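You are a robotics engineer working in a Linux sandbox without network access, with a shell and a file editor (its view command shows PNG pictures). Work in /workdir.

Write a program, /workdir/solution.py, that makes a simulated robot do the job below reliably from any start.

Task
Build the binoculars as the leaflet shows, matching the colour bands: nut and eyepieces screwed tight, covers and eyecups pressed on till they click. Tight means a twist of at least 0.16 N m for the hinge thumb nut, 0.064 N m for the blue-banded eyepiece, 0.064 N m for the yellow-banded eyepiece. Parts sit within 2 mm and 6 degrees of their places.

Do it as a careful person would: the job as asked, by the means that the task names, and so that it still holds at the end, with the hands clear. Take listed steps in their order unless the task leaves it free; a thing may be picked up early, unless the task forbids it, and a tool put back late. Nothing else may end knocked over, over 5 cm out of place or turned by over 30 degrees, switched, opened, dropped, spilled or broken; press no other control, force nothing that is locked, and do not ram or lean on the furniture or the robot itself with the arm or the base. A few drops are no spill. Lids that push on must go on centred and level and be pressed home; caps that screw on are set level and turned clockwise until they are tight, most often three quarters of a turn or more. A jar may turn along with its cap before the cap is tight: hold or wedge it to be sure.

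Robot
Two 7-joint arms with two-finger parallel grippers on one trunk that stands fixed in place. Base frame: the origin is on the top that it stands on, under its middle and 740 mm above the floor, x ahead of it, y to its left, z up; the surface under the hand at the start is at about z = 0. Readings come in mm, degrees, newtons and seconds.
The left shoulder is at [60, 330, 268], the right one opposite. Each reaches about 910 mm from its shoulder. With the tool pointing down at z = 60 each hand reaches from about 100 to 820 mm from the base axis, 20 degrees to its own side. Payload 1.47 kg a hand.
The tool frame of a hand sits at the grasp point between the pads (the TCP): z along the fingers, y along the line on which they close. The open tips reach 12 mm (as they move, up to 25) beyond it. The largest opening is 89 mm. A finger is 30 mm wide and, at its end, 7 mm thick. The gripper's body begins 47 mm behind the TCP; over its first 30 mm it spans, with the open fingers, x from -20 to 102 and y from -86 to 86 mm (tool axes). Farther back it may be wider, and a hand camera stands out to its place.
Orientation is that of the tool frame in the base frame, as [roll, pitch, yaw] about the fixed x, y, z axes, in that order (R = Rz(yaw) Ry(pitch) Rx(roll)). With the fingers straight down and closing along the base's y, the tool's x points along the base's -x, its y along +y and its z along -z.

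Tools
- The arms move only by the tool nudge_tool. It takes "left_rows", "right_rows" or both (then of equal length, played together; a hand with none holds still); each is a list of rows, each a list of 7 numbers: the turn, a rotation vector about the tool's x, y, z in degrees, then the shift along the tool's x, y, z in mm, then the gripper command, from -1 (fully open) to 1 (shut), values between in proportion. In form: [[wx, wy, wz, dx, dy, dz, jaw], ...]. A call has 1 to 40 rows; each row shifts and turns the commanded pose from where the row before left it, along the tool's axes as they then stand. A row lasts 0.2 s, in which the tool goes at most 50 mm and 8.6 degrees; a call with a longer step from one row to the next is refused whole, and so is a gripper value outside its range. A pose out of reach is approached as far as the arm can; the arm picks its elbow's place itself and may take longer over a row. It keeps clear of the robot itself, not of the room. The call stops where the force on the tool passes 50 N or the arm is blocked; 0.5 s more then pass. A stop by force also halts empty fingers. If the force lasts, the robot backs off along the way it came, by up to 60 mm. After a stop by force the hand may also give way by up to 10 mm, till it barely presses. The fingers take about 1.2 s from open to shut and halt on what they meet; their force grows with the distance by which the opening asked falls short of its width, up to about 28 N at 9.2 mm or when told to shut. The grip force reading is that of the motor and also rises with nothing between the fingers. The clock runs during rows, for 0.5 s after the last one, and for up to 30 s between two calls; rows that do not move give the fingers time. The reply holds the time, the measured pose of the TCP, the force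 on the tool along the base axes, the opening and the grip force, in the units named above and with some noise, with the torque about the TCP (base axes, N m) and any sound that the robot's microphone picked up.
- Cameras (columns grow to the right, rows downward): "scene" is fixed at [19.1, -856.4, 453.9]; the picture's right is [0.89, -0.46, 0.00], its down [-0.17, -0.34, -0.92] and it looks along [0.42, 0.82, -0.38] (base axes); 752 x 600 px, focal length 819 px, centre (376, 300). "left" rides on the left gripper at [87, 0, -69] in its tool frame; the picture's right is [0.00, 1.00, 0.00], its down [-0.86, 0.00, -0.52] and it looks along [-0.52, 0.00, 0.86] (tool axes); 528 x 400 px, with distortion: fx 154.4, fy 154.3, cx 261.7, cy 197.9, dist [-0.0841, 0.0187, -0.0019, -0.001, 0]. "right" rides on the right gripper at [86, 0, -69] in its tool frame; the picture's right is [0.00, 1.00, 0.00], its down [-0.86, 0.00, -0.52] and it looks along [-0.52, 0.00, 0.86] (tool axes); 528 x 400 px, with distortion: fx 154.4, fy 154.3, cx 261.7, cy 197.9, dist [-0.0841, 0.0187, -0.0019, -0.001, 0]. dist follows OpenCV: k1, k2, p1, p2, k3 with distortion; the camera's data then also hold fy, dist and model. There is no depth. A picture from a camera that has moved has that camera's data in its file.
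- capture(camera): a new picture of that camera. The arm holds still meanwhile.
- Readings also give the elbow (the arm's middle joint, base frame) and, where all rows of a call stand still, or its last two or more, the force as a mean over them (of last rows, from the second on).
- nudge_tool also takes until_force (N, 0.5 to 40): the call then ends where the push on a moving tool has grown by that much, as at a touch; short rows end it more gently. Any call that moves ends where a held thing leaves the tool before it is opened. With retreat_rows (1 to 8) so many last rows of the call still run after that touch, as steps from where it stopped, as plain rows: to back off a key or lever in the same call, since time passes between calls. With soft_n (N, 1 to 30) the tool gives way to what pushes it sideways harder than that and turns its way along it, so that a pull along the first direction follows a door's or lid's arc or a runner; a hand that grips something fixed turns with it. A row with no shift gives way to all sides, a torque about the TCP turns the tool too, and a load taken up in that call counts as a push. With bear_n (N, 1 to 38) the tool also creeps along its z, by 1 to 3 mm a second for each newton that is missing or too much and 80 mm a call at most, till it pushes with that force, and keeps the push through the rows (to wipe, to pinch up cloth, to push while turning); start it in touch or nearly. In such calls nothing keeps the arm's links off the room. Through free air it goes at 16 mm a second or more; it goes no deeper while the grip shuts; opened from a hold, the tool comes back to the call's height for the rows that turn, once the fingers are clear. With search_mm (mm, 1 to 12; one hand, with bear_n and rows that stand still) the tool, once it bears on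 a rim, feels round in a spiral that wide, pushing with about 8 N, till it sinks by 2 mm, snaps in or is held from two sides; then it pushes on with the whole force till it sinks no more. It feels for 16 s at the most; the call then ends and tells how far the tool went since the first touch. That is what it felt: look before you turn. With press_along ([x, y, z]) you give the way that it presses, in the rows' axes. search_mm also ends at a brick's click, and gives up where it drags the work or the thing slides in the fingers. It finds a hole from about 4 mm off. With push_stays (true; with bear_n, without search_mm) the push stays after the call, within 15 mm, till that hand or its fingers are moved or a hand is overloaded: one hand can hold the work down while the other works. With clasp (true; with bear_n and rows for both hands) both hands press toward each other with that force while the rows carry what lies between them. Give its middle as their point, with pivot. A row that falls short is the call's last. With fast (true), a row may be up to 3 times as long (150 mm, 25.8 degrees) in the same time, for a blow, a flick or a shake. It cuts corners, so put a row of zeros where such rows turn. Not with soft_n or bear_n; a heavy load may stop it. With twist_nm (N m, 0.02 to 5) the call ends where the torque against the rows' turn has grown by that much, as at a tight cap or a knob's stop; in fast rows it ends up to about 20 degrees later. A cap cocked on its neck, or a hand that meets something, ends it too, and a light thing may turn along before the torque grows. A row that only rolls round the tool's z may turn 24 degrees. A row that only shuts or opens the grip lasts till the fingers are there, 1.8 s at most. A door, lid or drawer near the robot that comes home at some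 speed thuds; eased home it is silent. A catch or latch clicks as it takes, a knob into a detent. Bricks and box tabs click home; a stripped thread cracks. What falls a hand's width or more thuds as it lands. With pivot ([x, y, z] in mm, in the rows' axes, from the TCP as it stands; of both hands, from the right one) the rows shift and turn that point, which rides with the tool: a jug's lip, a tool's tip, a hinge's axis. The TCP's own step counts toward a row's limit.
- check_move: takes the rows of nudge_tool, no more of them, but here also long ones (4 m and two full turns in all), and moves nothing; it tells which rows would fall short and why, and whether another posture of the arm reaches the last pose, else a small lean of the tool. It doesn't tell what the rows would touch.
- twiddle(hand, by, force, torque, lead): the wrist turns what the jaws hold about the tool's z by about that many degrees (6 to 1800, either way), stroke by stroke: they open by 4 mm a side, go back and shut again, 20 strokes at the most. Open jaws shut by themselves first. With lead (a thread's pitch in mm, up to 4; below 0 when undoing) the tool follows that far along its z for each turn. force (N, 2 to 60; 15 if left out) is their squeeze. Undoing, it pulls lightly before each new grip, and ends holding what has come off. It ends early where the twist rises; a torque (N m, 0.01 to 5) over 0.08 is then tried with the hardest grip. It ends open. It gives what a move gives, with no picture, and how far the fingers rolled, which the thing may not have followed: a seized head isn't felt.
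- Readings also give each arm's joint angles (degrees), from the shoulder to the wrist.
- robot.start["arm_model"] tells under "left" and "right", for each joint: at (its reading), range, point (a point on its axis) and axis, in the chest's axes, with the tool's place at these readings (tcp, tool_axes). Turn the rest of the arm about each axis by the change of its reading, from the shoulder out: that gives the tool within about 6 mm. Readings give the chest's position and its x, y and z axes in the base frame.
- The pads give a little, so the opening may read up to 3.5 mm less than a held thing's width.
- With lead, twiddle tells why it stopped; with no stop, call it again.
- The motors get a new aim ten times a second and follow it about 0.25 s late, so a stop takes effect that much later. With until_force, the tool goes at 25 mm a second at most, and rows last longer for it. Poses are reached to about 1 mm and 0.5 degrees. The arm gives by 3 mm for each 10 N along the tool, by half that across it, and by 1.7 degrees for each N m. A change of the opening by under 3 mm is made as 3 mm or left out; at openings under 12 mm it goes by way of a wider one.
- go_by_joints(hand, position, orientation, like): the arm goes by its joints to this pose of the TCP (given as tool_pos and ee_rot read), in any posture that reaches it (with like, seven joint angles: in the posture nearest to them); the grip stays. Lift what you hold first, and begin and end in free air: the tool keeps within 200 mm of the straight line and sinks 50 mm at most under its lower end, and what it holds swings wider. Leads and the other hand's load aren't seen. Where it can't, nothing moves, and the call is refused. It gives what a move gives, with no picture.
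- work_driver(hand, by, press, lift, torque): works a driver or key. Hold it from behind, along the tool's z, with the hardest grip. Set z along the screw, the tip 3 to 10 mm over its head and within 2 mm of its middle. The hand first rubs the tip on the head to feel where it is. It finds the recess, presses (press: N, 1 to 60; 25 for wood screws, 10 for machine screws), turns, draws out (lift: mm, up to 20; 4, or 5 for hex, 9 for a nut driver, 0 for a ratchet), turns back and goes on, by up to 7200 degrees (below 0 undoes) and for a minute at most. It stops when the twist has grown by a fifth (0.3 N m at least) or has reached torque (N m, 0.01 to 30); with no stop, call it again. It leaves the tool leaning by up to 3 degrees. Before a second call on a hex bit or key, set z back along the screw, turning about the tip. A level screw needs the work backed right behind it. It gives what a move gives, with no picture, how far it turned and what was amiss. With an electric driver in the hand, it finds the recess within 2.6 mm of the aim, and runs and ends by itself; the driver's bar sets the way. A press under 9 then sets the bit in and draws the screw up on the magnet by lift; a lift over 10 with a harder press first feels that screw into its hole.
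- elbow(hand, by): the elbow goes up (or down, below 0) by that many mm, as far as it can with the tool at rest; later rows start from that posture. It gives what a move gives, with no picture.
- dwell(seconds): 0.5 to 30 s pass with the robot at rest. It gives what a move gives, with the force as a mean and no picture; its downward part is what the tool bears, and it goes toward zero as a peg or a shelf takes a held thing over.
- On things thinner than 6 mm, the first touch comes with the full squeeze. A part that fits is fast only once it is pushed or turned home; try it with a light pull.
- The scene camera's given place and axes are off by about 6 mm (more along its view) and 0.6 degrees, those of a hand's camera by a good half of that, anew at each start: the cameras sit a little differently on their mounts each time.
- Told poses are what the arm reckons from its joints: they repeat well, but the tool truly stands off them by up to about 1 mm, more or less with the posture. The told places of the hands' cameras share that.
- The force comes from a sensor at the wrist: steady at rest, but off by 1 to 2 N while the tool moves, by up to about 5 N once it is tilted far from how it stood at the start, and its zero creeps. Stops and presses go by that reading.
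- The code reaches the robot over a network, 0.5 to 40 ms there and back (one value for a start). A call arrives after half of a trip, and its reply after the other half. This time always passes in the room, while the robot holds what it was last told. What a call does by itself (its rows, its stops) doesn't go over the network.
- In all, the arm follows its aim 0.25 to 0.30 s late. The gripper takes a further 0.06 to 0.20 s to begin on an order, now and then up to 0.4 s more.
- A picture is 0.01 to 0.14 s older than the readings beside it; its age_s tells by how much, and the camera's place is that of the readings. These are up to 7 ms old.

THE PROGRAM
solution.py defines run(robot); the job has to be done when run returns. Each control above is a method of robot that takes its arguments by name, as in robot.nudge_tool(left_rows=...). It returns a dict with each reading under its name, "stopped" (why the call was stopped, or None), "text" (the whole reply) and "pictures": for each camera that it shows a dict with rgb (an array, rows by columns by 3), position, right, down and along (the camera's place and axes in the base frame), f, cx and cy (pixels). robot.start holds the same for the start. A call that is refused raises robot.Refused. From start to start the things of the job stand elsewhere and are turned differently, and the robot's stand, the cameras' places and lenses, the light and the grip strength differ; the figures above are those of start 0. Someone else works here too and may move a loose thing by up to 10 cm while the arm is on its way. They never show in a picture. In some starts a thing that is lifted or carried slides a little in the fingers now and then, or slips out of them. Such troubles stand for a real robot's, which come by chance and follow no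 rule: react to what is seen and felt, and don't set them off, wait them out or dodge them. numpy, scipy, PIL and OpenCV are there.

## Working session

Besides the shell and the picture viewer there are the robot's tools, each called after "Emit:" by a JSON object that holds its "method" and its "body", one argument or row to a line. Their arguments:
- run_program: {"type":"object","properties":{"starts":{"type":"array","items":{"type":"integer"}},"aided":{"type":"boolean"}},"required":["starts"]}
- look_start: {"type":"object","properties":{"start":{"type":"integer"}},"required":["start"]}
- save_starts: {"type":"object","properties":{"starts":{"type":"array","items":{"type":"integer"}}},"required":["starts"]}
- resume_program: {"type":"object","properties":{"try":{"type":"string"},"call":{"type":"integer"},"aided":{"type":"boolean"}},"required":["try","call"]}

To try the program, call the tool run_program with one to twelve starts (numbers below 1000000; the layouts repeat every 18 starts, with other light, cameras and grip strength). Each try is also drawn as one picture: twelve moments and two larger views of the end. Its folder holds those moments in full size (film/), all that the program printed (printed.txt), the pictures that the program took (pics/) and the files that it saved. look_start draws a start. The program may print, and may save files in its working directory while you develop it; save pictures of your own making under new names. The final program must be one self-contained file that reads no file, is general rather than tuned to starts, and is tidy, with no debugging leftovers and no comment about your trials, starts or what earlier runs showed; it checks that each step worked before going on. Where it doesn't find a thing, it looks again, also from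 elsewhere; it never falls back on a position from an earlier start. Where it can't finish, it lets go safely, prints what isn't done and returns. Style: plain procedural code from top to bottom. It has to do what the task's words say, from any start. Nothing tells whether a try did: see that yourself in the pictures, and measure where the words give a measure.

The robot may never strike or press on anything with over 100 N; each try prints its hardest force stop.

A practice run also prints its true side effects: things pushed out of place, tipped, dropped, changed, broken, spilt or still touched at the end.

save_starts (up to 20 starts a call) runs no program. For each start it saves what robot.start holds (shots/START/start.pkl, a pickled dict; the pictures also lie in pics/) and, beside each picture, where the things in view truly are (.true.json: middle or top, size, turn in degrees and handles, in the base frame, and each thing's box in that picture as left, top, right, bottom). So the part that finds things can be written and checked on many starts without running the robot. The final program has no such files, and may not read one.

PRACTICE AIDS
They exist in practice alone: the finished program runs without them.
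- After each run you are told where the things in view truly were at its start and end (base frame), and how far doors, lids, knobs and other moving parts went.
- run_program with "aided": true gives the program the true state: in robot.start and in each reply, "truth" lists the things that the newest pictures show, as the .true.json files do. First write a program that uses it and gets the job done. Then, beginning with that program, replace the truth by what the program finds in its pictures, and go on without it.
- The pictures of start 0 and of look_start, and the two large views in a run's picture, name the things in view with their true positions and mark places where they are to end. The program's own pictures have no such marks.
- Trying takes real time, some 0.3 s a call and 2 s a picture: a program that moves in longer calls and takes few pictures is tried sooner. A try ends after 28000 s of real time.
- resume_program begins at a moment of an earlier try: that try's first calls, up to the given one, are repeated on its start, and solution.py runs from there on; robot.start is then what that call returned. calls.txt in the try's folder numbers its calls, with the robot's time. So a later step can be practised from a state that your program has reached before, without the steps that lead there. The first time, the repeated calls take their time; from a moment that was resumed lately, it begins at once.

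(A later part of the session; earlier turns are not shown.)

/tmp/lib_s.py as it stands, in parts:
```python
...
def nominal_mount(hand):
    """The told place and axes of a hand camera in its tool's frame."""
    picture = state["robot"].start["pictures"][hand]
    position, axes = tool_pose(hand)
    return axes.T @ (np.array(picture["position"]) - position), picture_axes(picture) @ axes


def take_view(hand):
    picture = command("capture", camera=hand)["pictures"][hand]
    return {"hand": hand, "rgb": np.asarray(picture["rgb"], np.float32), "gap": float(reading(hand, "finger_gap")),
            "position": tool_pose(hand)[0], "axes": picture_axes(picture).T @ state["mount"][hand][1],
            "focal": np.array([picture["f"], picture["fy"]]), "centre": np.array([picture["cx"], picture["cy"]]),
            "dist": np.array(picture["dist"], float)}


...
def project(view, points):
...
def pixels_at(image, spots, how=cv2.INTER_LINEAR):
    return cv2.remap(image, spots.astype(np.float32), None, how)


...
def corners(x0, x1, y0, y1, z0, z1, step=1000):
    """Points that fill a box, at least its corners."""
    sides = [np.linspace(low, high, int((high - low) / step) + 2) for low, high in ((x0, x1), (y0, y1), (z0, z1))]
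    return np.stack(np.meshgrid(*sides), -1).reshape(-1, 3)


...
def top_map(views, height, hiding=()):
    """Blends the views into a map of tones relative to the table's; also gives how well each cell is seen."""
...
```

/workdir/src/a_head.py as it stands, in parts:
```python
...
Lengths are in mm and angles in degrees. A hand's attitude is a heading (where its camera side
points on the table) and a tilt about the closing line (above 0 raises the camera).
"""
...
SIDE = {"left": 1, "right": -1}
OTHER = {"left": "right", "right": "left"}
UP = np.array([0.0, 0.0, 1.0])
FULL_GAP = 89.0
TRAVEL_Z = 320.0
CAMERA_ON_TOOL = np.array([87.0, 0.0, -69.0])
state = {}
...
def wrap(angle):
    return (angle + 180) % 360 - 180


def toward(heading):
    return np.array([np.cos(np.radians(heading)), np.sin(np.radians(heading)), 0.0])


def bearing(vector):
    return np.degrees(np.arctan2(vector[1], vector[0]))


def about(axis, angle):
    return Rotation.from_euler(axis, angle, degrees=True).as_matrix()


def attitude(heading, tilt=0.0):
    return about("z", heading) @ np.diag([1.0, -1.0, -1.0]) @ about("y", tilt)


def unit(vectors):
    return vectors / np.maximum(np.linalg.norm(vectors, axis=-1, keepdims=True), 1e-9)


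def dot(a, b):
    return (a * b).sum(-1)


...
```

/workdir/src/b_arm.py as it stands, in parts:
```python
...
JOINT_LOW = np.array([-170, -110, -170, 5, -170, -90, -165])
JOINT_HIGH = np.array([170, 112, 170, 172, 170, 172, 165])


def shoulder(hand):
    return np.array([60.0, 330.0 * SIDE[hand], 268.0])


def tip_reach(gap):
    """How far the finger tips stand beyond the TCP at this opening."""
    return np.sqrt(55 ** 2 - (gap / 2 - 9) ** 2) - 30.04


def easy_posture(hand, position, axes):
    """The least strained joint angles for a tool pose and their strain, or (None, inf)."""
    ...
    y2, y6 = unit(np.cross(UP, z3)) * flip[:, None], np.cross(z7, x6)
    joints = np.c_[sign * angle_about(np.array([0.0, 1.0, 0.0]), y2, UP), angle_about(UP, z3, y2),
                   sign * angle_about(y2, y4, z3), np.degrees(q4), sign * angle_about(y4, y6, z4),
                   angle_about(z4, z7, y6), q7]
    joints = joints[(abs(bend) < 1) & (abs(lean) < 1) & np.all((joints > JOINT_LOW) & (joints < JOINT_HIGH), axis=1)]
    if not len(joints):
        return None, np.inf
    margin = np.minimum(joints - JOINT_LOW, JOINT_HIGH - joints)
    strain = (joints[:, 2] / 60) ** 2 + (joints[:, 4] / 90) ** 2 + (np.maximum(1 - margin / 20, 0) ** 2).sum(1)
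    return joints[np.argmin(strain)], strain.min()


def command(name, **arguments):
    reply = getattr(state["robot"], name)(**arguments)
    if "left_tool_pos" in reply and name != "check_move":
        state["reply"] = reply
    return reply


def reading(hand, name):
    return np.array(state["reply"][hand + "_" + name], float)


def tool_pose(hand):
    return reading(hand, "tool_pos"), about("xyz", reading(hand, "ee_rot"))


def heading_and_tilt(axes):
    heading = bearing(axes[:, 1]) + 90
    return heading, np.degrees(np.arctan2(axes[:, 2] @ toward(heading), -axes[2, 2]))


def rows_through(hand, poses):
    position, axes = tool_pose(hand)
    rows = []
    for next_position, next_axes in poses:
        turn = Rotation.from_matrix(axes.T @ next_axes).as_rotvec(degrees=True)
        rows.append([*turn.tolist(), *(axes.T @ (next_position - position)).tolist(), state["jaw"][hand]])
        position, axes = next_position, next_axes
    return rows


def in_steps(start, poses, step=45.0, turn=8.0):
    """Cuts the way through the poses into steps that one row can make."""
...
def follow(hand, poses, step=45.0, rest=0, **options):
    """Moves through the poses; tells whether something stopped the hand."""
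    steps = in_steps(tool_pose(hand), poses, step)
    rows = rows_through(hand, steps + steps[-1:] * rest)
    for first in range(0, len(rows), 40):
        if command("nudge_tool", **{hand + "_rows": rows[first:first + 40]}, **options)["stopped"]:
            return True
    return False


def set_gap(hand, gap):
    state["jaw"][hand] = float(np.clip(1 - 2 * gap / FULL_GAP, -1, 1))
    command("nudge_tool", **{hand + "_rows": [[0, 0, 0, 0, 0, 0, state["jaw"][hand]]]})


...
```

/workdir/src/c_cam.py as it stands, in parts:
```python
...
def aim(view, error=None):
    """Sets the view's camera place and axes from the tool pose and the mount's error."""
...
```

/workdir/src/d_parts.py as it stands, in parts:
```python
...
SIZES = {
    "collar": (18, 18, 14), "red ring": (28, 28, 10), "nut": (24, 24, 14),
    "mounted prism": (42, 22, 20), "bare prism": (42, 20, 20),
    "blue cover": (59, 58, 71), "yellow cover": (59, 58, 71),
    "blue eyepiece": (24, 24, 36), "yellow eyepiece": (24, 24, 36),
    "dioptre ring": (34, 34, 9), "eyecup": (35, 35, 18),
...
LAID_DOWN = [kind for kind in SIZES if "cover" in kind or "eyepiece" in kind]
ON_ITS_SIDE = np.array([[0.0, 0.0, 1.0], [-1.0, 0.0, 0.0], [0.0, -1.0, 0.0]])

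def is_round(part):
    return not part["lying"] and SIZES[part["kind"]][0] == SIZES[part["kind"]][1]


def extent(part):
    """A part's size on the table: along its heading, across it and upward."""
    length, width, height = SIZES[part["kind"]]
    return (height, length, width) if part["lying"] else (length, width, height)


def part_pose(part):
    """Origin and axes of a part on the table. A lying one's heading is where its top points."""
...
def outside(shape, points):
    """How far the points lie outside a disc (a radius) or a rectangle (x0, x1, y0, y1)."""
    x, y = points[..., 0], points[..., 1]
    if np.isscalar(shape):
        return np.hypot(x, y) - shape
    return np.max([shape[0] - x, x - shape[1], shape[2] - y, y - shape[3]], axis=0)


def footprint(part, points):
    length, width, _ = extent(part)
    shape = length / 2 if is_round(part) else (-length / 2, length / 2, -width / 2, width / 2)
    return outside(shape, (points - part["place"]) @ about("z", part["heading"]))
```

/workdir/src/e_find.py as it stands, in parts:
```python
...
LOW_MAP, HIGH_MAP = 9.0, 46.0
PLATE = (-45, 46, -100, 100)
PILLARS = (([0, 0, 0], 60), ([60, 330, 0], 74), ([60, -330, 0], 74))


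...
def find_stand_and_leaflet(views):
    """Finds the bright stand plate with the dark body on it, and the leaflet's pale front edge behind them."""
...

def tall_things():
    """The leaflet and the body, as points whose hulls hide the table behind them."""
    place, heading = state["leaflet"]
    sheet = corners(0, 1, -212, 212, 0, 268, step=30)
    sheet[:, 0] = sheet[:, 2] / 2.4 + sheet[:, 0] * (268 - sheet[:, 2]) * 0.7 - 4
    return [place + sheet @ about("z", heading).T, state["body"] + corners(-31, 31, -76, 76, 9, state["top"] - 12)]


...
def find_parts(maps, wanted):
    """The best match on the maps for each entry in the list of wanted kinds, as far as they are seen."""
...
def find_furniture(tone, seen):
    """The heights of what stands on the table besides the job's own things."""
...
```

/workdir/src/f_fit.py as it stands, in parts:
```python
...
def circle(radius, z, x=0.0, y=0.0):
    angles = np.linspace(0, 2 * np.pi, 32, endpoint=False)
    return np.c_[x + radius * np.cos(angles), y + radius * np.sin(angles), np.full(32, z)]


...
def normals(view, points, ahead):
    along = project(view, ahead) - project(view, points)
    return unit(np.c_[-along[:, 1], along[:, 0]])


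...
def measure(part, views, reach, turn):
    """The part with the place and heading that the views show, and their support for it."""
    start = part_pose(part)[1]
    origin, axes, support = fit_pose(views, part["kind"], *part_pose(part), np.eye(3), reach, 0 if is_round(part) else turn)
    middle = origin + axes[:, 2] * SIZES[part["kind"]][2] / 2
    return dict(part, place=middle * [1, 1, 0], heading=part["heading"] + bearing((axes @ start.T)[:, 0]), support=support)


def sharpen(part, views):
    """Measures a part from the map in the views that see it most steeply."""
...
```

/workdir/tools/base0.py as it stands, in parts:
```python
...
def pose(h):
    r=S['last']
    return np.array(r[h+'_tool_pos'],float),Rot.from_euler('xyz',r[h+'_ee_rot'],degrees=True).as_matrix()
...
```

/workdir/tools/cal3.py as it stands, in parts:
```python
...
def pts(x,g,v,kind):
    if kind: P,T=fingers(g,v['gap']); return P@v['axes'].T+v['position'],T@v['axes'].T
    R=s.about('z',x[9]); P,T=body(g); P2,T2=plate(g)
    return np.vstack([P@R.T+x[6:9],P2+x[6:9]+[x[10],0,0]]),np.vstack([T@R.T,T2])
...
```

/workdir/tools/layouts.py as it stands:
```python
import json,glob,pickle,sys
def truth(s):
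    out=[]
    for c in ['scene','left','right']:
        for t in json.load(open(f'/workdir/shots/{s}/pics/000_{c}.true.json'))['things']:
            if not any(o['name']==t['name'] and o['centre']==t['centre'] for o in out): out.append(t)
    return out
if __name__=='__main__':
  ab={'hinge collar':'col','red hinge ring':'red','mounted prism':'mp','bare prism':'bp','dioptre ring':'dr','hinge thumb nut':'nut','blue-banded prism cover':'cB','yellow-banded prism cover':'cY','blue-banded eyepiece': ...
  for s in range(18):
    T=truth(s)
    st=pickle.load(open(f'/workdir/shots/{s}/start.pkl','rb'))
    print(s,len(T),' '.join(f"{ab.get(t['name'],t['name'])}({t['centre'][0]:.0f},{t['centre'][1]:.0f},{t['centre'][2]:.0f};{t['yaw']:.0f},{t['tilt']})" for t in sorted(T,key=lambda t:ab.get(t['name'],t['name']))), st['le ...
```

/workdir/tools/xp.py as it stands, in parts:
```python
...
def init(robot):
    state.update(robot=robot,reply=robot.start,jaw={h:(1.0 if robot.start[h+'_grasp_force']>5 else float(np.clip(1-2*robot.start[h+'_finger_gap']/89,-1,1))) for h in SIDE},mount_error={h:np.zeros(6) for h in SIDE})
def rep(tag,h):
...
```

View /workdir/v/a.png

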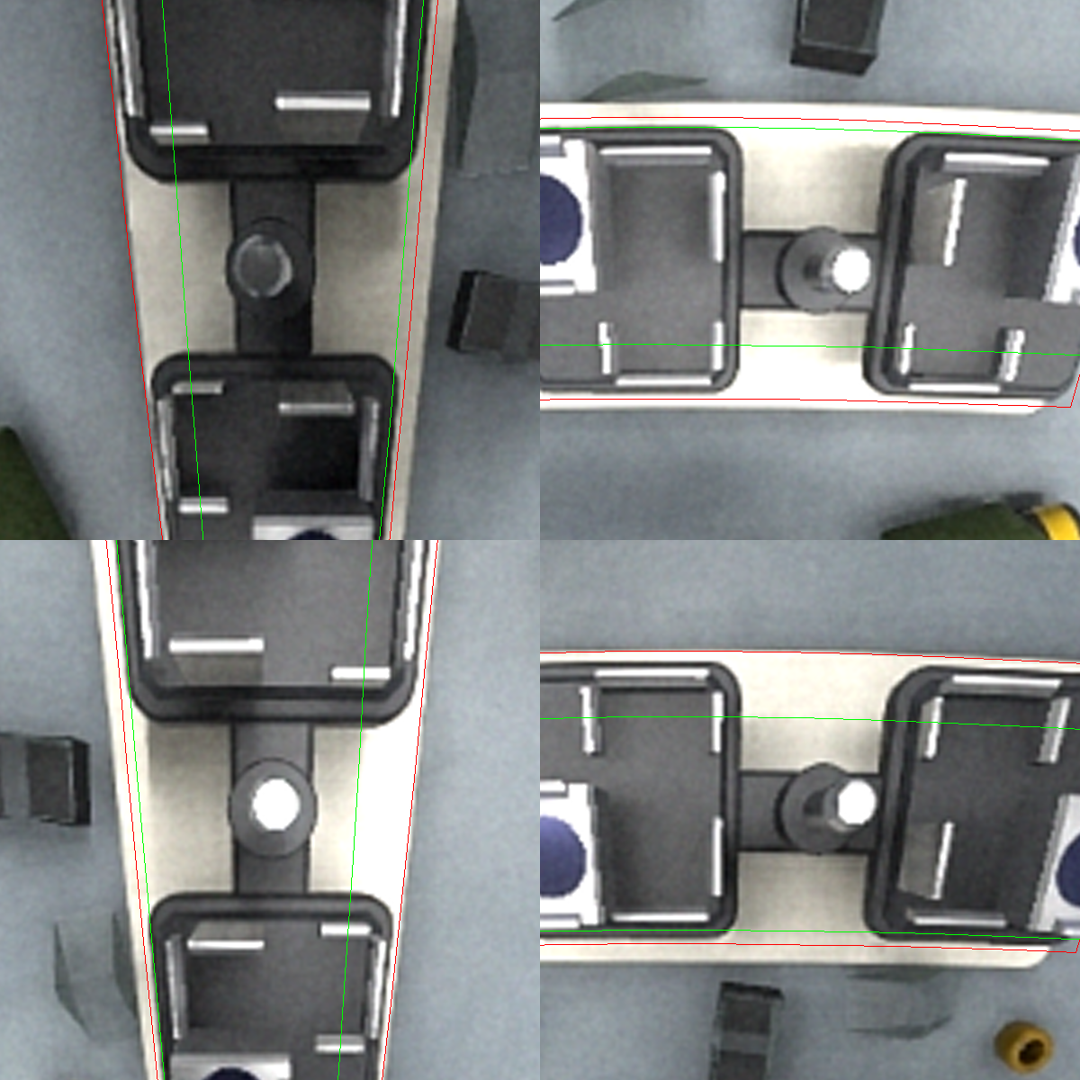

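```bash
cd /workdir; python3 - <<'E'
import re
def sub(f,a,b):
    s=open(f).read(); assert a in s,(f,a); open(f,'w').write(s.replace(a,b))
sub('src/a_head.py','''def attitude(heading, tilt=0.0):
    return about("z", heading) @ np.diag([1.0, -1.0, -1.0]) @ about("y", tilt)
''','''def attitude(heading, tilt=0.0, lean=0.0):
    return about("xyz", [180 + lean, -tilt, heading])


def angles_of(axes):
    roll, pitch, yaw = Rotation.from_matrix(axes).as_euler("xyz", degrees=True)
    return yaw, -pitch, wrap(roll - 180)
''')
sub('src/a_head.py','''points on the table) and a tilt about the closing line (above 0 raises the camera).''','''points on the table), a tilt about the closing line (above 0 raises the camera) and a sideways lean.''')
sub('src/b_arm.py','''    strain = (joints[:, 2] / 60) ** 2 + (joints[:, 4] / 90) ** 2 +''','''    swivel = joints[:, 2] * np.minimum(abs(joints[:, 1]) / 15, 1)
    strain = (swivel / 60) ** 2 + (joints[:, 4] / 90) ** 2 +''')
sub('src/b_arm.py','''def heading_and_tilt(axes):
    heading = bearing(axes[:, 1]) + 90
    return heading, np.degrees(np.arctan2(axes[:, 2] @ toward(heading), -axes[2, 2]))


''','')
s=open('src/b_arm.py').read(); i=s.index('def set_gap')
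open('src/b_arm.py','w').write(s[:i]+'''def nudge(hand, rows, **options):
    """Plays rows of six numbers with the jaws as they are; tells whether something stopped the hand."""
    rows = [[*map(float, row), state["jaw"][hand]] for row in rows]
    return bool(command("nudge_tool", **{hand + "_rows": rows}, **options)["stopped"])


def set_gap(hand, gap):
    state["jaw"][hand] = float(np.clip(1 - 2 * gap / FULL_GAP, -1, 1))
    nudge(hand, [np.zeros(6)])


def settle(hand, position, axes):
    for _ in range(4):
        follow(hand, [(position, axes)], step=10)
        if np.linalg.norm((tool_pose(hand)[0] - position)[:2]) < 0.35:
            break


def rise(hand, by):
    position, axes = tool_pose(hand)
    return follow(hand, [(position + by * UP, axes)], step=min(by / 2, 20))


def swing(hand, position, axes, level):
    """Poses that take the tool up to the level and round the shoulder till it stands over the given pose."""
    joints = easy_posture(hand, position, axes)[0]
    ends = []
    for (point, frame), roll in ((tool_pose(hand), reading(hand, "joint angles")[6]),
                                 ((position, axes), 0.0 if joints is None else joints[6])):
        offset = point - shoulder(hand)
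        heading, tilt, lean = angles_of(frame)
        twist = roll * SIDE[hand] + wrap(heading - bearing(offset) - roll * SIDE[hand])
        ends.append(np.array([np.hypot(*offset[:2]), bearing(offset), twist, tilt, lean, max(level, point[2])]))
    change = ends[1] - ends[0]
    length = np.linalg.norm([change[0], np.radians(change[1]) * max(ends[0][0], ends[1][0]), change[5]])
    count = int(max(length / 44, np.linalg.norm([change[1] + change[2], *change[3:5]]) / 7.9)) + 1
    return [(shoulder(hand) * [1, 1, 0] + radius * toward(azimuth) + height * UP, attitude(azimuth + twist, tilt, lean))
            for radius, azimuth, twist, tilt, lean, height in np.linspace(ends[0], ends[1], count + 1)]


def arrived(hand, position, axes):
    now, now_axes = tool_pose(hand)
    return np.linalg.norm(now - position) < 4 and Rotation.from_matrix(now_axes.T @ axes).magnitude() < np.radians(3)


def reachable(hand, poses):
    poses = poses[:-2:len(poses) // 30 + 1] + poses[-2:]
    rows = [[*map(float, row), state["jaw"][hand]] for row in rows_through(hand, poses)]
    return hand + " hand would fall short" not in command("check_move", **{hand + "_rows": rows})


def travel(hand, position, axes, level=TRAVEL_Z, rest=0):
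    follow(hand, swing(hand, position, axes, level) + [(position, axes)], rest=rest)
    return arrived(hand, position, axes)


def park(hand):
    position = shoulder(hand) * [1, 1, 0] + 380 * toward(60 * SIDE[hand]) + TRAVEL_Z * UP
    axes = attitude(60 * SIDE[hand])
    if not arrived(hand, position, axes):
        travel(hand, position, axes)
        if abs(reading(hand, "joint angles")[2]) > 15:
            command("elbow", hand=hand, by=200)
''')
sub('src/b_arm.py','''        turn = Rotation.from_matrix(axes.T @ next_axes).as_rotvec(degrees=True)
        rows.append([*turn.tolist(), *(axes.T @ (next_position - position)).tolist(), state["jaw"][hand]])''','''        rows.append([*Rotation.from_matrix(axes.T @ next_axes).as_rotvec(degrees=True), *axes.T @ (next_position - position)])''')
sub('src/b_arm.py','''    for first in range(0, len(rows), 40):
        if command("nudge_tool", **{hand + "_rows": rows[first:first + 40]}, **options)["stopped"]:
            return True
    return False
''','''    return any(nudge(hand, rows[first:first + 40], **options) for first in range(0, len(rows), 40))
''')
sub('src/e_find.py','state["top"] - 12','body_top() - 12')
sub('src/e_find.py','''def tall_things():''','''def body_top():
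    return max([PIN_TOP] + [part["place"][2] + extent(part)[2] for part in state["fitted"]])


def tall_things():''')
sub('src/e_find.py','''PLATE = (-45, 46, -100, 100)
''','''PLATE = (-45, 46, -100, 100)
PIN_TOP = 105.0
''')
E
cat > src/f_mount.py <<'E'


# ---------------------------------------------------------------- measuring a camera's mount and the body

def straight(start, end, count, flip=1):
    """Points along an edge, each with the edge's direction, which tells its dark side from its bright one."""
    points = np.linspace(start, end, count)
    return np.stack([points, np.tile(flip * unit(points[-1] - points[0]), (count, 1))])


def body_edges():
    """The edges of the bare body round its hinge pin: the two lenses and the two decks."""
    lens = circle(7.7, 0)
    edges = [np.stack([lens + [9.1, 57.6 * side, 83], unit(np.cross(UP, lens))]) for side in (1, -1)]
    for side in (1, -1):
        edges += [straight([30.3, 24 * side, 51.5], [30.3, 40 * side, 51.5], 6, side),
                  straight([-30.3, 62 * side, 51.5], [-30.3, 24 * side, 51.5], 10, side)]
        edges += [straight([a * side, 17 * side, 51.5], [b * side, 17 * side, 51.5], 4) for a, b in ((-23, -16), (16, 23))]
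    return np.concatenate(edges, axis=1)


def finger_edges(gap):
    edges = []
    for side in (1, -1):
        y = side * (gap / 2 + 0.77)
        edges += [straight([-15.7, y, -13.3], [-15.7, y, 5.7], 10, -side), straight([-10.7, y, 11.7], [8.9, y, 11.7], 12, -side),
                  straight([13.9, y + 1.5 * side, 11.7], [13.9, y + 6.1 * side, 11.7], 6, -side),
                  straight([13.9, y + 7.6 * side, 7.7], [13.9, y + 7.6 * side, 1.7], 6, -side)]
    return np.concatenate(edges, axis=1)


def known_edges(view, guess):
    """Where the fingers or the body and its plate are by a guess: mount error, body place and turn, plate shift."""
    aim(view, guess[:6])
    if view.get("of_fingers"):
        points, ways = finger_edges(view["gap"]) @ view["axes"].T
        return points + view["position"], ways
    plate = [straight([x + guess[10], y, 8], [x + guess[10], -y, 8], 16) for x, y in ((44.85, 60), (-42.85, -60))]
    points, ways = np.concatenate([body_edges() @ about("z", guess[9]).T] + plate, axis=1)
    return points + guess[6:9], ways


def edge_hits(view, guess, reach):
    """Where the view shows each known edge, looking so many pixels to either side, and which of them are clear."""
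    points, ways = known_edges(view, guess)
    spots, across = project(view, points), normals(view, points, points + 0.1 * ways)
    steps = np.arange(-reach - 2, reach + 2.01, 0.1)
    profile = pixels_at(view["rgb"], spots[:, None] + steps[:, None] * across[:, None], cv2.INTER_CUBIC)[..., :2].mean(-1)
    slope = gaussian_filter1d(profile, 7, axis=1, order=1)[:, 20:-20] * 10
    peak = slope.argmax(1)
    clear = (slope.max(1) > 3) & (peak > 0) & (peak < slope.shape[1] - 1) & (spots[:, 1] > 10)
    return spots + steps[20 + peak][:, None] * across, across, clear


def edge_misses(guess, views, hits):
    misses = [(dot(project(view, known_edges(view, guess)[0]) - spots, across) + guess[11])[clear] * (1.5 if view.get("of_fingers") else 1)
              for view, (spots, across, clear) in zip(views, hits)]
    return np.concatenate(misses + [guess * [0.05, 0.05, 0.02, 0.5, 0.5, 0.5, 0, 0, 0.3, 0, 0.3, 0.5]])


def rough_mount_error(fingers):
    """The shift of the camera that lays the fingers' edges on the picture best."""
    points, ways = known_edges(fingers, np.zeros(12))
    across, grey = normals(fingers, points, points + 0.1 * ways), cv2.GaussianBlur(fingers["rgb"].mean(2), (0, 0), 1)
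    shifts = np.mgrid[-7:8, -7:8, -16:17:2].reshape(3, -1).T
    spots = project(fingers, points - (shifts @ fingers["frame"])[:, None])
    return shifts[np.minimum(pixels_at(grey, spots + 1.5 * across) - pixels_at(grey, spots - 1.5 * across), 40).mean(1).argmax()]


def fit_mount(hand, body_views, other_views):
    """Finds how the camera sits on the hand and where this arm reckons the body; tells whether all edges agree."""
    still = np.median([view["rgb"] for view in body_views + other_views if view["hand"] == hand], axis=0)
    fingers = dict(body_views[0], rgb=np.float32(still), of_fingers=True)
    views = body_views + [fingers]
    guess = np.r_[rough_mount_error(fingers), 0, 0, 0, state["body"], 0, 0, 0]
    for reach in (7, 4, 1.5, 1.5):
        hits = [edge_hits(view, guess, min(reach, 2) if view is fingers else reach) for view in views]
        result = least_squares(edge_misses, guess, args=(views, hits), loss="soft_l1", f_scale=0.3, max_nfev=8)
        guess = result.x
    state["mount_error"][hand], state["pin"][hand] = guess[:6], (guess[6:9], guess[9])
    return np.sum(abs(result.fun) < 0.5) > 280
E
cat > src/g_plan.py <<'E'


# ---------------------------------------------------------------- choosing grips, spots and ways

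# How high above a part's foot the finger tips take it for fitting.
TIP_HEIGHT = {"collar": 1.5, "red ring": 1.5, "nut": 2.5, "mounted prism": 10.5, "bare prism": 7, "dioptre ring": 1.5,
              "eyecup": 4, "blue cover": 21, "yellow cover": 21, "blue eyepiece": 22, "yellow eyepiece": 22}
PICK_TILT, STAND_TILT = -30, 60
SPARE_GAP = 12
BODY_BLOCKS = ((PLATE, 9.5), ((-32, 32, -78, 78), 60), ((-25, 25, -71, 71), 71), ((-4, 23, -72, 72), 88), (7, PIN_TOP))


def height_map(without=None):
    """How high things stand on each cell of the table."""
    layers = [state["furniture"]] + [top * (outside(shape, MAP - state["body"]) < 0.5) for shape, top in BODY_BLOCKS]
    layers += [(part["place"][2] + extent(part)[2]) * (footprint(part, MAP) < 1)
               for part in state["parts"] + state["fitted"] if part is not without]
    return np.float32(np.max(layers, axis=0))


def widened(heights, by):
    return cv2.dilate(heights, cv2.getStructuringElement(cv2.MORPH_ELLIPSE, (2 * int(by / MAP_STEP) + 1,) * 2))


@functools.cache
def hand_points(width, gap):
    """Points that outline a hand whose fingers move between two openings."""
    tip, half = tip_reach(width), gap / 2
    blocks = [corners(-16, 14.5, width / 2, half + 9, tip - 14, tip, 4), corners(-17, 17, half, half + 19, tip - 50, tip - 14, 9),
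              corners(-18, 18, half, half + 36, tip - 64, tip - 46, 10), corners(-18, 18, 40, 60 + 0.36 * gap, -95, tip - 62, 14),
              corners(-24, 24, 0, 58, -150, -45, 18), corners(24, 106, 0, 21, -120, -54, 20),
              corners(-74, -24, 0, 22, -140, -86, 22), corners(-48, 48, 0, 48, -300, -140, 30)]
    return np.vstack(blocks + [block * [1, -1, 1] for block in blocks])


def clearance(points, position, axes, heights):
    """How far the lowest of some points on the tool stands above what lies under it."""
    world = position + points @ axes.T
    cells = np.clip(np.round((world[:, :2] - MAP[0, 0, :2]) / MAP_STEP).astype(int), 0, np.array(heights.shape) - 1)
    return (world[:, 2] - heights[cells[:, 0], cells[:, 1]]).min()


def way_over(hand, position, axes, points, without=None):
    """The lowest way that clears everything and ends over the given pose."""
    heights = np.maximum(widened(height_map(without), 12), 48)
    for level in np.arange(80, TRAVEL_Z + 1, 20):
        poses = swing(hand, position, axes, level)
        if all(clearance(points, *pose, heights) > 14 for pose in in_steps(poses[0], poses[1:], 15, 4)):
            break
    return poses


def surroundings(without):
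    """Height maps with growing margins round everything but one part, the robot's own pillars included."""
    heights = height_map(without)
    for at, radius in PILLARS:
        heights[outside(radius - 8, MAP - at) < 0] = 330
    return [widened(heights, margin) for margin in (0, 2, 6, 14)]


def pose_cost(hand, position, axes, points, maps):
    """Low for a tool pose with an easy arm and room to spare; inf where it would touch or can't be reached."""
    if clearance(points, position, axes, maps[0]) < 0.4:
        return np.inf
    strain = easy_posture(hand, position, axes)[1]
    cramped = sum(weight * (clearance(points, position, axes, heights) < 0.4) for weight, heights in zip((2, 0.8, 0.3), maps[1:]))
    return strain + cramped if strain < 1.6 else np.inf


def grip_on(part, turn, tilt, lean, tips, offset):
    """A grip turned from the part's heading, its lowest finger corner this high, set off toward its camera side."""
    heading = part["heading"] + turn
    axes = attitude(heading, tilt, lean)
    width = extent(part)[1 if is_round(part) or turn % 180 == 0 else 0]
    tip, outer = tip_reach(width), (width + SPARE_GAP) / 2 + 9
    depth = np.max(corners(-16, 14.5, -outer, outer, tip, tip) @ -axes[2])
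    pad = axes @ [-8 * np.clip(tilt / 20, -1, 1), 0, tip - 6]
    return {"position": part["place"] + offset * toward(heading) - pad * [1, 1, 0] + (tips + depth) * UP, "axes": axes,
            "width": width, "spec": (turn, tilt, lean, tips, offset)}


def grip_specs(part, purpose):
    """The grips that serve a purpose: to seat a part, to stand it up or only to move it."""
    kind, tall = part["kind"], extent(part)[2]
    turns = range(0, 360, 15) if is_round(part) else (0, 180) if kind == "bare prism" else (0, 90, 180, 270)
    if purpose == "stand":
        return [(0, PICK_TILT, 0, 13, -3) if "cover" in kind else (0, PICK_TILT, 0, 2.6, 9)]
    if purpose == "move":
        tips = (1.5, 10.5) if 14 <= tall < 30 else (1.5,) if tall < 14 else (15, 30) if tall > 40 else (12,)
        leans = (0, 12, -12, 20, -20, 28, -28) if "prism" in kind else (0, 12, -12)
        return list(itertools.product(turns[::1 + is_round(part)], (0, 15, -15, 30, -30, 45), leans, tips, (0, 7, -7)))
    if kind == "mounted prism":
        return list(itertools.product((90, 270), [0], [0], [TIP_HEIGHT[kind]], (6, -6)))
    return [(turn, 0, 0, TIP_HEIGHT[kind], 0) for turn in ((90, 270) if "cover" in kind else turns)]


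def seat_attitudes(hand, kind, spec, seat):
    """Strain and axes, easiest first, of the attitudes in which a hand can fit a part that it holds so."""
    point = state["body"] + seat + 40 * UP
    headings = (90, -90)
    if "cover" in kind:
        headings = [spec[0]]
    elif kind == "mounted prism":
        headings = [-90 * np.sign(spec[4] * seat[1])]
    elif kind in THREADS:
        headings = [bearing(point - shoulder(hand)) + ROLL_RANGE]
    strains = sorted((easy_posture(hand, point, attitude(heading))[1], heading) for heading in headings)
    return [(strain, attitude(heading + state["pin"][hand][1])) for strain, heading in strains if strain < 1.2]


def good_grips(part, purpose, seat, maps):
    """The grips that can be made on a part for a purpose, each with its cost."""
    grips = []
    for spec, hand in itertools.product(grip_specs(part, purpose), SIDE):
        grip = dict(grip_on(part, *spec), hand=hand, purpose=purpose, part=part)
        cost = pose_cost(hand, grip["position"], grip["axes"], hand_points(grip["width"], grip["width"] + SPARE_GAP), maps)
        if cost < np.inf and purpose == "seat":
            cost += min([strain for strain, _ in seat_attitudes(hand, part["kind"], spec, seat)], default=np.inf)
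        if purpose == "move":
            cost += 2 + abs(spec[1]) / 40 + (spec[2] / 20) ** 2 + abs(spec[4]) / 20
        if cost < np.inf:
            grips.append(dict(grip, cost=cost + np.linalg.norm(grip["position"] - shoulder(hand)) / 1500))
    return grips


def next_purpose(part):
    return "stand" if part["lying"] else "seat"


def grips_in_order(kind, seat):
    """All grips on the loose parts of a kind, best first; those that only move a part come in where others are poor."""
    parts = [(part, surroundings(part)) for part in state["parts"] if part["kind"] == kind]
    grips = [grip for part, maps in parts for grip in good_grips(part, next_purpose(part), seat, maps)]
    yield from sorted((grip for grip in grips if grip["cost"] < 2.2), key=lambda grip: grip["cost"])[:12]
    grips += [grip for part, maps in parts for grip in good_grips(part, "move", seat, maps)]
    yield from sorted((grip for grip in grips if grip["cost"] >= 2.2), key=lambda grip: grip["cost"])[:40]


def free_spots(grip, seat):
    """Yields tool poses that set a held part down where its next grip is easy, with the part as it then is."""
    hand, part, standing = grip["hand"], grip["part"], grip["purpose"] == "stand"
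    maps, (origin, own_axes) = surroundings(part), grip["held"]
    room = cv2.distanceTransform(np.uint8(maps[0] == 0), cv2.DIST_L2, 5)[::10, ::10] * MAP_STEP
    places = MAP[::10, ::10]
    usable = (room > max(extent(part)[:2]) / 2 + 35) & (abs(places[..., 1] - state["body"][1]) < 460) & (places[..., 0] > 150)
    radius = np.linalg.norm((places - shoulder(hand))[..., :2], axis=-1)
    effort = (abs(radius - (500 if standing else 400)) + np.linalg.norm(places - part["place"], axis=-1) / 3
              + 3 * np.maximum(110 - room, 0))
    points = hand_points(grip["width"], grip["width"] + SPARE_GAP)
    for place in places[usable][np.argsort(effort[usable])][:250]:
        for twist in (0, 30, -30, 60, -60, 90, -90, 130, -130):
            axes = attitude(bearing(place - shoulder(hand)) + twist, STAND_TILT if standing else grip["spec"][1])
            lying = part["lying"] and not standing
            there = dict(part, place=place, heading=bearing(axes @ own_axes[:, 2 * lying]), lying=lying)
            position = part_pose(there)[0] - axes @ origin
            if pose_cost(hand, position + UP, axes, points, maps) < 0.7:
                if any(grip["cost"] < 1.2 for grip in good_grips(there, next_purpose(there), seat, maps)):
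                    yield position, axes, there
                    break
E
cat >> src/d_parts.py <<'E'
E
python3 - <<'E'
f='/workdir/src/d_parts.py'; s=open(f).read()
s=s.replace('''ON_ITS_SIDE =''','''# For what is screwed on: travel per turn, travel in all, degrees per row and the twist to end with.
THREADS = {"nut": (1.2, 7.3, 12, 0.21), "blue eyepiece": (9, 13, 6, 0.09), "yellow eyepiece": (9, 13, 6, 0.09)}
ON_ITS_SIDE =''').lstrip('\n')
open(f,'w').write('\n\n'+s)
f='/workdir/src/b_arm.py'; s=open(f).read()
s=s.replace('''JOINT_HIGH = np.array([170, 112, 170, 172, 170, 172, 165])
''','''JOINT_HIGH = np.array([170, 112, 170, 172, 170, 172, 165])
ROLL_RANGE = 145
''')
open(f,'w').write(s)
E
cat > src/h_take.py <<'E'


# ---------------------------------------------------------------- looking round

# Camera places over the left half of the table, and the hand's heading there; the right hand mirrors them.
SURVEY = ((170, 150, 195), (240, 440, 240), (350, 280, 225), (400, 400, 350), (410, 120, 0), (290, 130, 20), (270, -20, 330))
BODY_VIEWS = ((90, 0, 200), (0, 25, 215), (270, 0, 200), (180, -25, 215))


def view_from(hand, eye, heading, level, rest=0):
    axes = attitude(heading)
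    travel(hand, eye - axes @ CAMERA_ON_TOOL, axes, level, rest)
    return aim(take_view(hand))


def look_round(attempt):
    """Views of the whole table; each attempt looks from somewhat different places."""
    shift = 25 * toward(120 * attempt) * (attempt > 0) + (280 + 15 * (attempt % 2)) * UP
    views = []
    for hand in sorted(SIDE, key=lambda hand: abs(tool_pose(hand)[0][1])):
        park(OTHER[hand])
        set_gap(hand, FULL_GAP)
        for k, (x, y, heading) in enumerate(SURVEY):
            views.append(view_from(hand, shift + [x, y * SIDE[hand], 0], heading * SIDE[hand], 0 if k else TRAVEL_Z))
    return views


def calibrate(hand, views):
    park(OTHER[hand])
    for turn in (0, 20, -20):
        close = [view_from(hand, state["body"] + [0, y * SIDE[hand], z], (heading + turn) * SIDE[hand], 170 if k else TRAVEL_Z, rest=3)
                 for k, (heading, y, z) in enumerate(BODY_VIEWS)]
        if fit_mount(hand, close, views):
            return True
    return False


def take_stock(views):
    """Lists the loose parts that are still needed and maps what else stands on the table."""
    maps = {height: top_map(views, height, tall_things()) for height in (LOW_MAP, HIGH_MAP)}
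    wanted = [kind for kind, _, _ in STEPS[len(state["fitted"]):]]
    state["parts"] = [sharpen(part, views) for part in find_parts({height: maps[height][0] for height in maps}, wanted)]
    state["furniture"] = find_furniture(*maps[LOW_MAP])


def get_bearings():
    """Finds the stand, the leaflet and the parts, and lets each arm measure the body for itself."""
    for attempt in range(3):
        views = look_round(attempt)
        if find_stand_and_leaflet(views) and all(calibrate(hand, views) for hand in sorted(SIDE, key=lambda hand: abs(tool_pose(hand)[0][1]))):
            find_stand_and_leaflet(views)
            state["body"] = np.mean([place for place, _ in state["pin"].values()], axis=0) * [1, 1, 0]
            take_stock(views)
            return True
    return False


# ---------------------------------------------------------------- taking and putting down

def lower(hand, position, axes, step=4.0, force=4.0):
    """Goes down gently; tells whether the hand met something on the way."""
    return follow(hand, [(position, axes)], step=step, until_force=force)


def lookout(grip):
    """The pose over a grip from which the camera sees the part steeply."""
    heading, tilt, _ = angles_of(grip["axes"])
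    return grip["part"]["place"] + 130 * UP, attitude(heading, min(tilt, 0))


def choose_grip(kind, seat, tried):
    """The best grip that the arm can reach and that has not failed before."""
    for grip in grips_in_order(kind, seat):
        hand = grip["hand"]
        if tried.count((hand, grip["spec"])) < 2:
            park(OTHER[hand])
            way = way_over(hand, *lookout(grip), hand_points(grip["width"], FULL_GAP))
            if reachable(hand, way + [(grip["position"] + 60 * UP, grip["axes"]), (grip["position"], grip["axes"])]):
                return grip
    return None


def holds(grip):
    give = 14 if grip["part"]["kind"] == "eyecup" else 4.5
    return -give < reading(grip["hand"], "finger_gap") - grip["width"] < 2.5


def loaded_points(grip):
    length, width, height = SIZES[grip["part"]["kind"]]
    origin, axes = grip["held"]
    box = corners(-length / 2, length / 2, -width / 2, width / 2, 0, height, 12)
    return np.vstack([hand_points(grip["width"], grip["width"]), origin + box @ axes.T])


def let_go(grip):
    """Opens the jaws and draws the hand back till its fingers are clear of the part."""
    hand = grip["hand"]
    set_gap(hand, grip["width"] + SPARE_GAP)
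    nudge(hand, [[0, 0, 0, 0, 0, -step] for step in (3, 7, 15, 15, 15)])


def take(grip):
    """Looks at the part closely and grips it; tells whether it is in the hand. Notes how it sits there."""
    hand, part = grip["hand"], grip["part"]
    points = hand_points(grip["width"], grip["width"] + SPARE_GAP)
    set_gap(hand, grip["width"] + SPARE_GAP)
    way = way_over(hand, *lookout(grip), points)
    if follow(hand, way, rest=2) or not arrived(hand, *way[-1]):
        return False
    views = [aim(take_view(hand))]
    part.update(measure(part, views, 10, 12))
    grip.update(grip_on(part, *grip["spec"]))
    if part["support"] < 0.2:
        return False
    hover = max(extent(part)[2] - grip["spec"][3], 0) + 18
    follow(hand, way_over(hand, grip["position"], grip["axes"], points))
    if lower(hand, grip["position"] + hover * UP, grip["axes"], step=10):
        return False
    views.append(aim(take_view(hand)))
    part.update(measure(part, views, 2.5, 4))
    grip.update(grip_on(part, *grip["spec"]))
    settle(hand, grip["position"] + (hover - 10) * UP, grip["axes"])
    if part["support"] < 0.2 or (lower(hand, grip["position"], grip["axes"], step=3) and not arrived(hand, grip["position"], grip["axes"])):
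        return False
    set_gap(hand, grip["width"] - 5 if part["kind"] == "eyecup" else 0)
    if not holds(grip):
        let_go(grip)
        return False
    grip["held"] = seat_in_hand(grip)
    return True


def seat_in_hand(grip):
    """Origin and axes of a freshly gripped part in the tool's frame: the jaws have centred and squared it."""
    part, (position, axes) = grip["part"], tool_pose(grip["hand"])
    if grip["spec"][2]:
        upright = grip_on(part, *grip["spec"][:2], 0, *grip["spec"][3:])
        position, axes = upright["position"] + abs(grip["spec"][2]) / 3 * UP, upright["axes"]
    heading = angles_of(axes)[0]
    place = part["place"] + toward(heading + 90) * (toward(heading + 90) @ (position - part["place"]))
    origin, own_axes = part_pose(dict(part, place=place, heading=heading - grip["spec"][0]))
    aim(take_view(grip["hand"]))
    return axes.T @ (origin + state["pin"][grip["hand"]][0][2] * UP - position), axes.T @ own_axes


def carry_over(grip, position, axes):
    """Carries the held part till it hangs over a pose; tells whether it got there."""
    hand = grip["hand"]
    way = way_over(hand, position, axes, loaded_points(grip), grip["part"])
    if tool_pose(hand)[0][2] < way[0][0][2] - 25 and rise(hand, 12):
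        return False
    return not follow(hand, way, rest=2) and arrived(hand, *way[-1]) and holds(grip)


def put_down(grip, seat):
    """Sets the held part down on a free spot; tells whether it now stands where the list of parts says."""
    hand, part = grip["hand"], grip["part"]
    for position, axes, there in itertools.islice(free_spots(grip, seat), 20):
        if not reachable(hand, way_over(hand, position, axes, loaded_points(grip), part) + [(position, axes)]):
            continue
        if carry_over(grip, position, axes) and not lower(hand, position + 9 * UP, axes):
            aim(take_view(hand))
            lower(hand, position - 8 * UP, axes, step=1, force=2.5)
            let_go(grip)
            part.update(there)
            return True
        if not holds(grip):
            return False
    return False
E
cat > src/i_fit.py <<'E'


# ---------------------------------------------------------------- fitting the parts

# In the leaflet's order: the kind, where its foot comes to rest by the hinge pin, and the height at which it enters.
STEPS = [("collar", (0, 0, 72), 105), ("red ring", (0, 0, 86), 105), ("nut", (0, 0, 103.3), 105),
         ("mounted prism", (-1.2, 35.8, 63), 89), ("mounted prism", (-1.2, -35.8, 63), 89),
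         ("bare prism", (9, 45.8, 83), 88), ("bare prism", (9, -45.8, 83), 88),
         ("blue cover", (0, 46, 59.2), 104), ("yellow cover", (0, -46, 59.2), 104),
         ("blue eyepiece", (-11, 36, 123), 129), ("yellow eyepiece", (-11, -36, 123), 129),
         ("dioptre ring", (-11, 36, 129), 146), ("dioptre ring", (-11, -36, 129), 146),
         ("eyecup", (-11, 36, 141), 146), ("eyecup", (-11, -36, 141), 146)]
SEARCH = [np.zeros(3)] + [radius * toward(angle) for radius, count in ((0.9, 6), (1.8, 10)) for angle in np.arange(count) * 360 / count]


def seat_point(hand, seat):
    place, turn = state["pin"][hand]
    return place + about("z", turn) @ seat


def feel_in(grip, position, axes, depth):
    """Lowers the held part into its seat; where it catches on a rim, lifts it a little and tries beside."""
    hand, height = grip["hand"], depth + 3
    if lower(hand, position + height * UP, axes):
        return False
    slack = 3 if "cover" in grip["part"]["kind"] else 1.8
    for offset in SEARCH:
        settle(hand, position + offset + height * UP, axes)
        touched = lower(hand, position + offset - 4 * UP, axes, step=1, force=2.5)
        height = tool_pose(hand)[0][2] - position[2]
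        if not holds(grip) or height < slack:
            return touched and holds(grip)
        height += 2.5
        rise(hand, 3)
    return False


def twist_on(hand, zero):
    return reading(hand, "moment")[2] - zero


def screw_tight(grip, zero):
    """Turns the held part clockwise stroke by stroke till it takes the twist that its thread needs."""
    hand, (lead, travel_in, step, twist) = grip["hand"], THREADS[grip["part"]["kind"]]
    position = tool_pose(hand)[0]
    lowest = position[2] - travel_in
    for _ in range(24):
        room = reading(hand, "joint angles")[6] * SIDE[hand] + ROLL_RANGE
        if room < 30:
            position[2] = max(tool_pose(hand)[0][2], lowest)
            set_gap(hand, grip["width"] + 9)
            nudge(hand, [[0, 0, -(2 * ROLL_RANGE - room) / 13, 0, 0, 0]] * 13)
            settle(hand, position, attitude(angles_of(tool_pose(hand)[1])[0]))
            zero = reading(hand, "moment")[2]
            set_gap(hand, 0)
            if not holds(grip):
                return False
        elif nudge(hand, [[0, 0, step, 0, 0, lead * step / 360]] * min(int(room / step), 40), twist_nm=twist / 3):
            for _ in range(10):
                if twist_on(hand, zero) >= twist:
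                    return True
                nudge(hand, [[0, 0, 2, 0, 0, 0]])
    return False


def push(hand, force):
    """Pushes straight down in stages, up to a force; tells whether a click was heard."""
    start = reading(hand, "wrist_force")
    for _ in range(12):
        load = reading(hand, "wrist_force") - start
        if load[2] > force:
            break
        shift = tool_pose(hand)[1].T @ np.r_[np.clip(load[:2] / 12, -0.6, 0.6), -min(2.0, (force + 2 - load[2]) / 3.3)]
        nudge(hand, [np.r_[0, 0, 0, shift / 2]] * 2)
        if "snap" in state["reply"]["text"]:
            return True
    return False


def touch_top(hand, point, headings, gap):
    """Rests the finger tips on the top of a fitted part; gives how much higher than the point that is."""
    position = point + tip_reach(gap) * UP
    axes = attitude(min(headings, key=lambda heading: easy_posture(hand, position, attitude(heading))[1]
                        + abs(wrap(heading - angles_of(tool_pose(hand)[1])[0])) / 360))
    travel(hand, position + 25 * UP, axes, level=body_top() + 50)
    set_gap(hand, gap)
    settle(hand, position + 20 * UP, axes)
    if not lower(hand, position + 4 * UP, axes, step=2):
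        lower(hand, position - 4 * UP, axes, step=1, force=2.5)
    return tool_pose(hand)[0][2] - position[2]


def fasten(grip, seat, zero):
    """Screws or presses a seated part home as its kind needs, and leaves it; tells whether that worked."""
    hand, kind = grip["hand"], grip["part"]["kind"]
    if kind in THREADS:
        tight = screw_tight(grip, zero)
        let_go(grip)
        top = seat_point(hand, seat) + (SIZES[kind][2] - THREADS[kind][1]) * UP
        return tight and touch_top(hand, top, range(0, 360, 30), 14) < 2.5
    if "cover" not in kind and kind != "eyecup":
        let_go(grip)
        return True
    clicked = "snap" in state["reply"]["text"] or push(hand, 18 if "cover" in kind else 6)
    let_go(grip)
    if not clicked:
        side = np.sign(seat[1])
        height, headings, gap = (54, (41 * side, 221 * side), 37) if "cover" in kind else (18, (90, -90), 24)
        touch_top(hand, seat_point(hand, seat) + height * UP, headings, gap)
        clicked = push(hand, 38)
        rise(hand, 45)
    return clicked


def fit_held(grip, seat, entry):
    """Brings the held part to its seat and fastens it there; tells whether that worked."""
    hand = grip["hand"]
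    axes = seat_attitudes(hand, grip["part"]["kind"], grip["spec"], seat)[0][1]
    position = seat_point(hand, seat) - axes @ grip["held"][0]
    if not carry_over(grip, position, axes):
        return False
    aim(take_view(hand))
    zero = reading(hand, "moment")[2]
    return feel_in(grip, position, axes, entry - seat[2]) and fasten(grip, seat, zero)


def do_step(kind, seat, entry):
    """Fits a part of this kind, moving it or standing it up first where needed; tells whether it is in place."""
    tried, looks = [], 0
    for _ in range(10):
        grip = choose_grip(kind, seat, tried)
        if grip and take(grip):
            if grip["purpose"] == "seat" and fit_held(grip, seat, entry):
                state["parts"] = [part for part in state["parts"] if part is not grip["part"]]
                sunk = THREADS[kind][1] if kind in THREADS else 0
                state["fitted"].append({"kind": kind, "place": state["body"] + seat - sunk * UP, "lying": False,
                                        "heading": 90 * (kind == "bare prism")})
                return True
            if holds(grip) and put_down(grip, seat):
                continue
        if grip:
            tried.append((grip["hand"], grip["spec"]))
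        looks += 1
        if looks > 3:
            break
        take_stock(look_round(looks))
    return False


def run(robot):
    state.update(robot=robot, reply=robot.start, jaw=dict.fromkeys(SIDE, -1.0), pin={}, parts=[], fitted=[],
                 mount_error={hand: np.zeros(6) for hand in SIDE})
    state["mount"] = {hand: nominal_mount(hand) for hand in SIDE}
    if get_bearings():
        for kind, seat, entry in STEPS:
            if not do_step(kind, np.array(seat, float), entry):
                break
    for hand in SIDE:
        park(hand)
    missing = [kind for kind, _, _ in STEPS[len(state["fitted"]):]]
    print("Not fitted: " + ", ".join(missing) if missing else "The binoculars are built.")
E
grep -n "def rev" -A1 tools/cal3.py; grep -n "truth" tools/layouts.py | head; python3 - <<'E'
import json,glob
f=glob.glob('/workdir/shots/1/pics/*scene.true.json')[0]; d=json.load(open(f)); print(str(d)[:700])
E
tail -n 5 runs/025_start1/calls.txt | cut -c1-300; ls runs/025_start1
```

```text
9:def rev(e,f=True): return (e[0],-e[1]) if f else e
10-def cat(L): return np.vstack([l[0] for l in L]),np.vstack([l[1] for l in L])
2:def truth(s):
11:    T=truth(s)
{'time_s': 0.0, 'things': [{'name': 'hinge collar', 'centre': [411.0, 106.0, 7.0], 'size': [18.0, 17.0, 14.0], 'yaw': -173.0, 'tilt': 0, 'foot_top_z': [0.0, 14.0], 'box': [336, 216, 350, 232]}, {'name': 'red hinge ring', 'centre': [243.0, -137.0, 5.0], 'size': [28.0, 27.0, 10.0], 'yaw': -106.0, 'tilt': 0, 'foot_top_z': [0.0, 10.0], 'box': [289, 373, 314, 396]}, {'name': 'mounted prism', 'centre': [230.0, 337.0, 10.0], 'size': [42.0, 22.0, 20.0], 'yaw': 45.0, 'tilt': 0, 'foot_top_z': [0.0, 20.0]}, {'name': 'bare prism', 'centre': [339.0, 224.0, 10.0], 'size': [42.0, 20.0, 20.0], 'yaw': 158.0, 'tilt': 0, 'foot_top_z':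 [0.0, 20.0], 'box': [250, 183, 279, 203]}, {'name': 'dioptre ring', 'centre'
404 583.2 s capture
405 602.1 s twiddle
406 602.1 s capture
407 627.2 s twiddle
408 627.2 s capture
calls.txt
film
film.png
pics
printed.txt
solution.py
```

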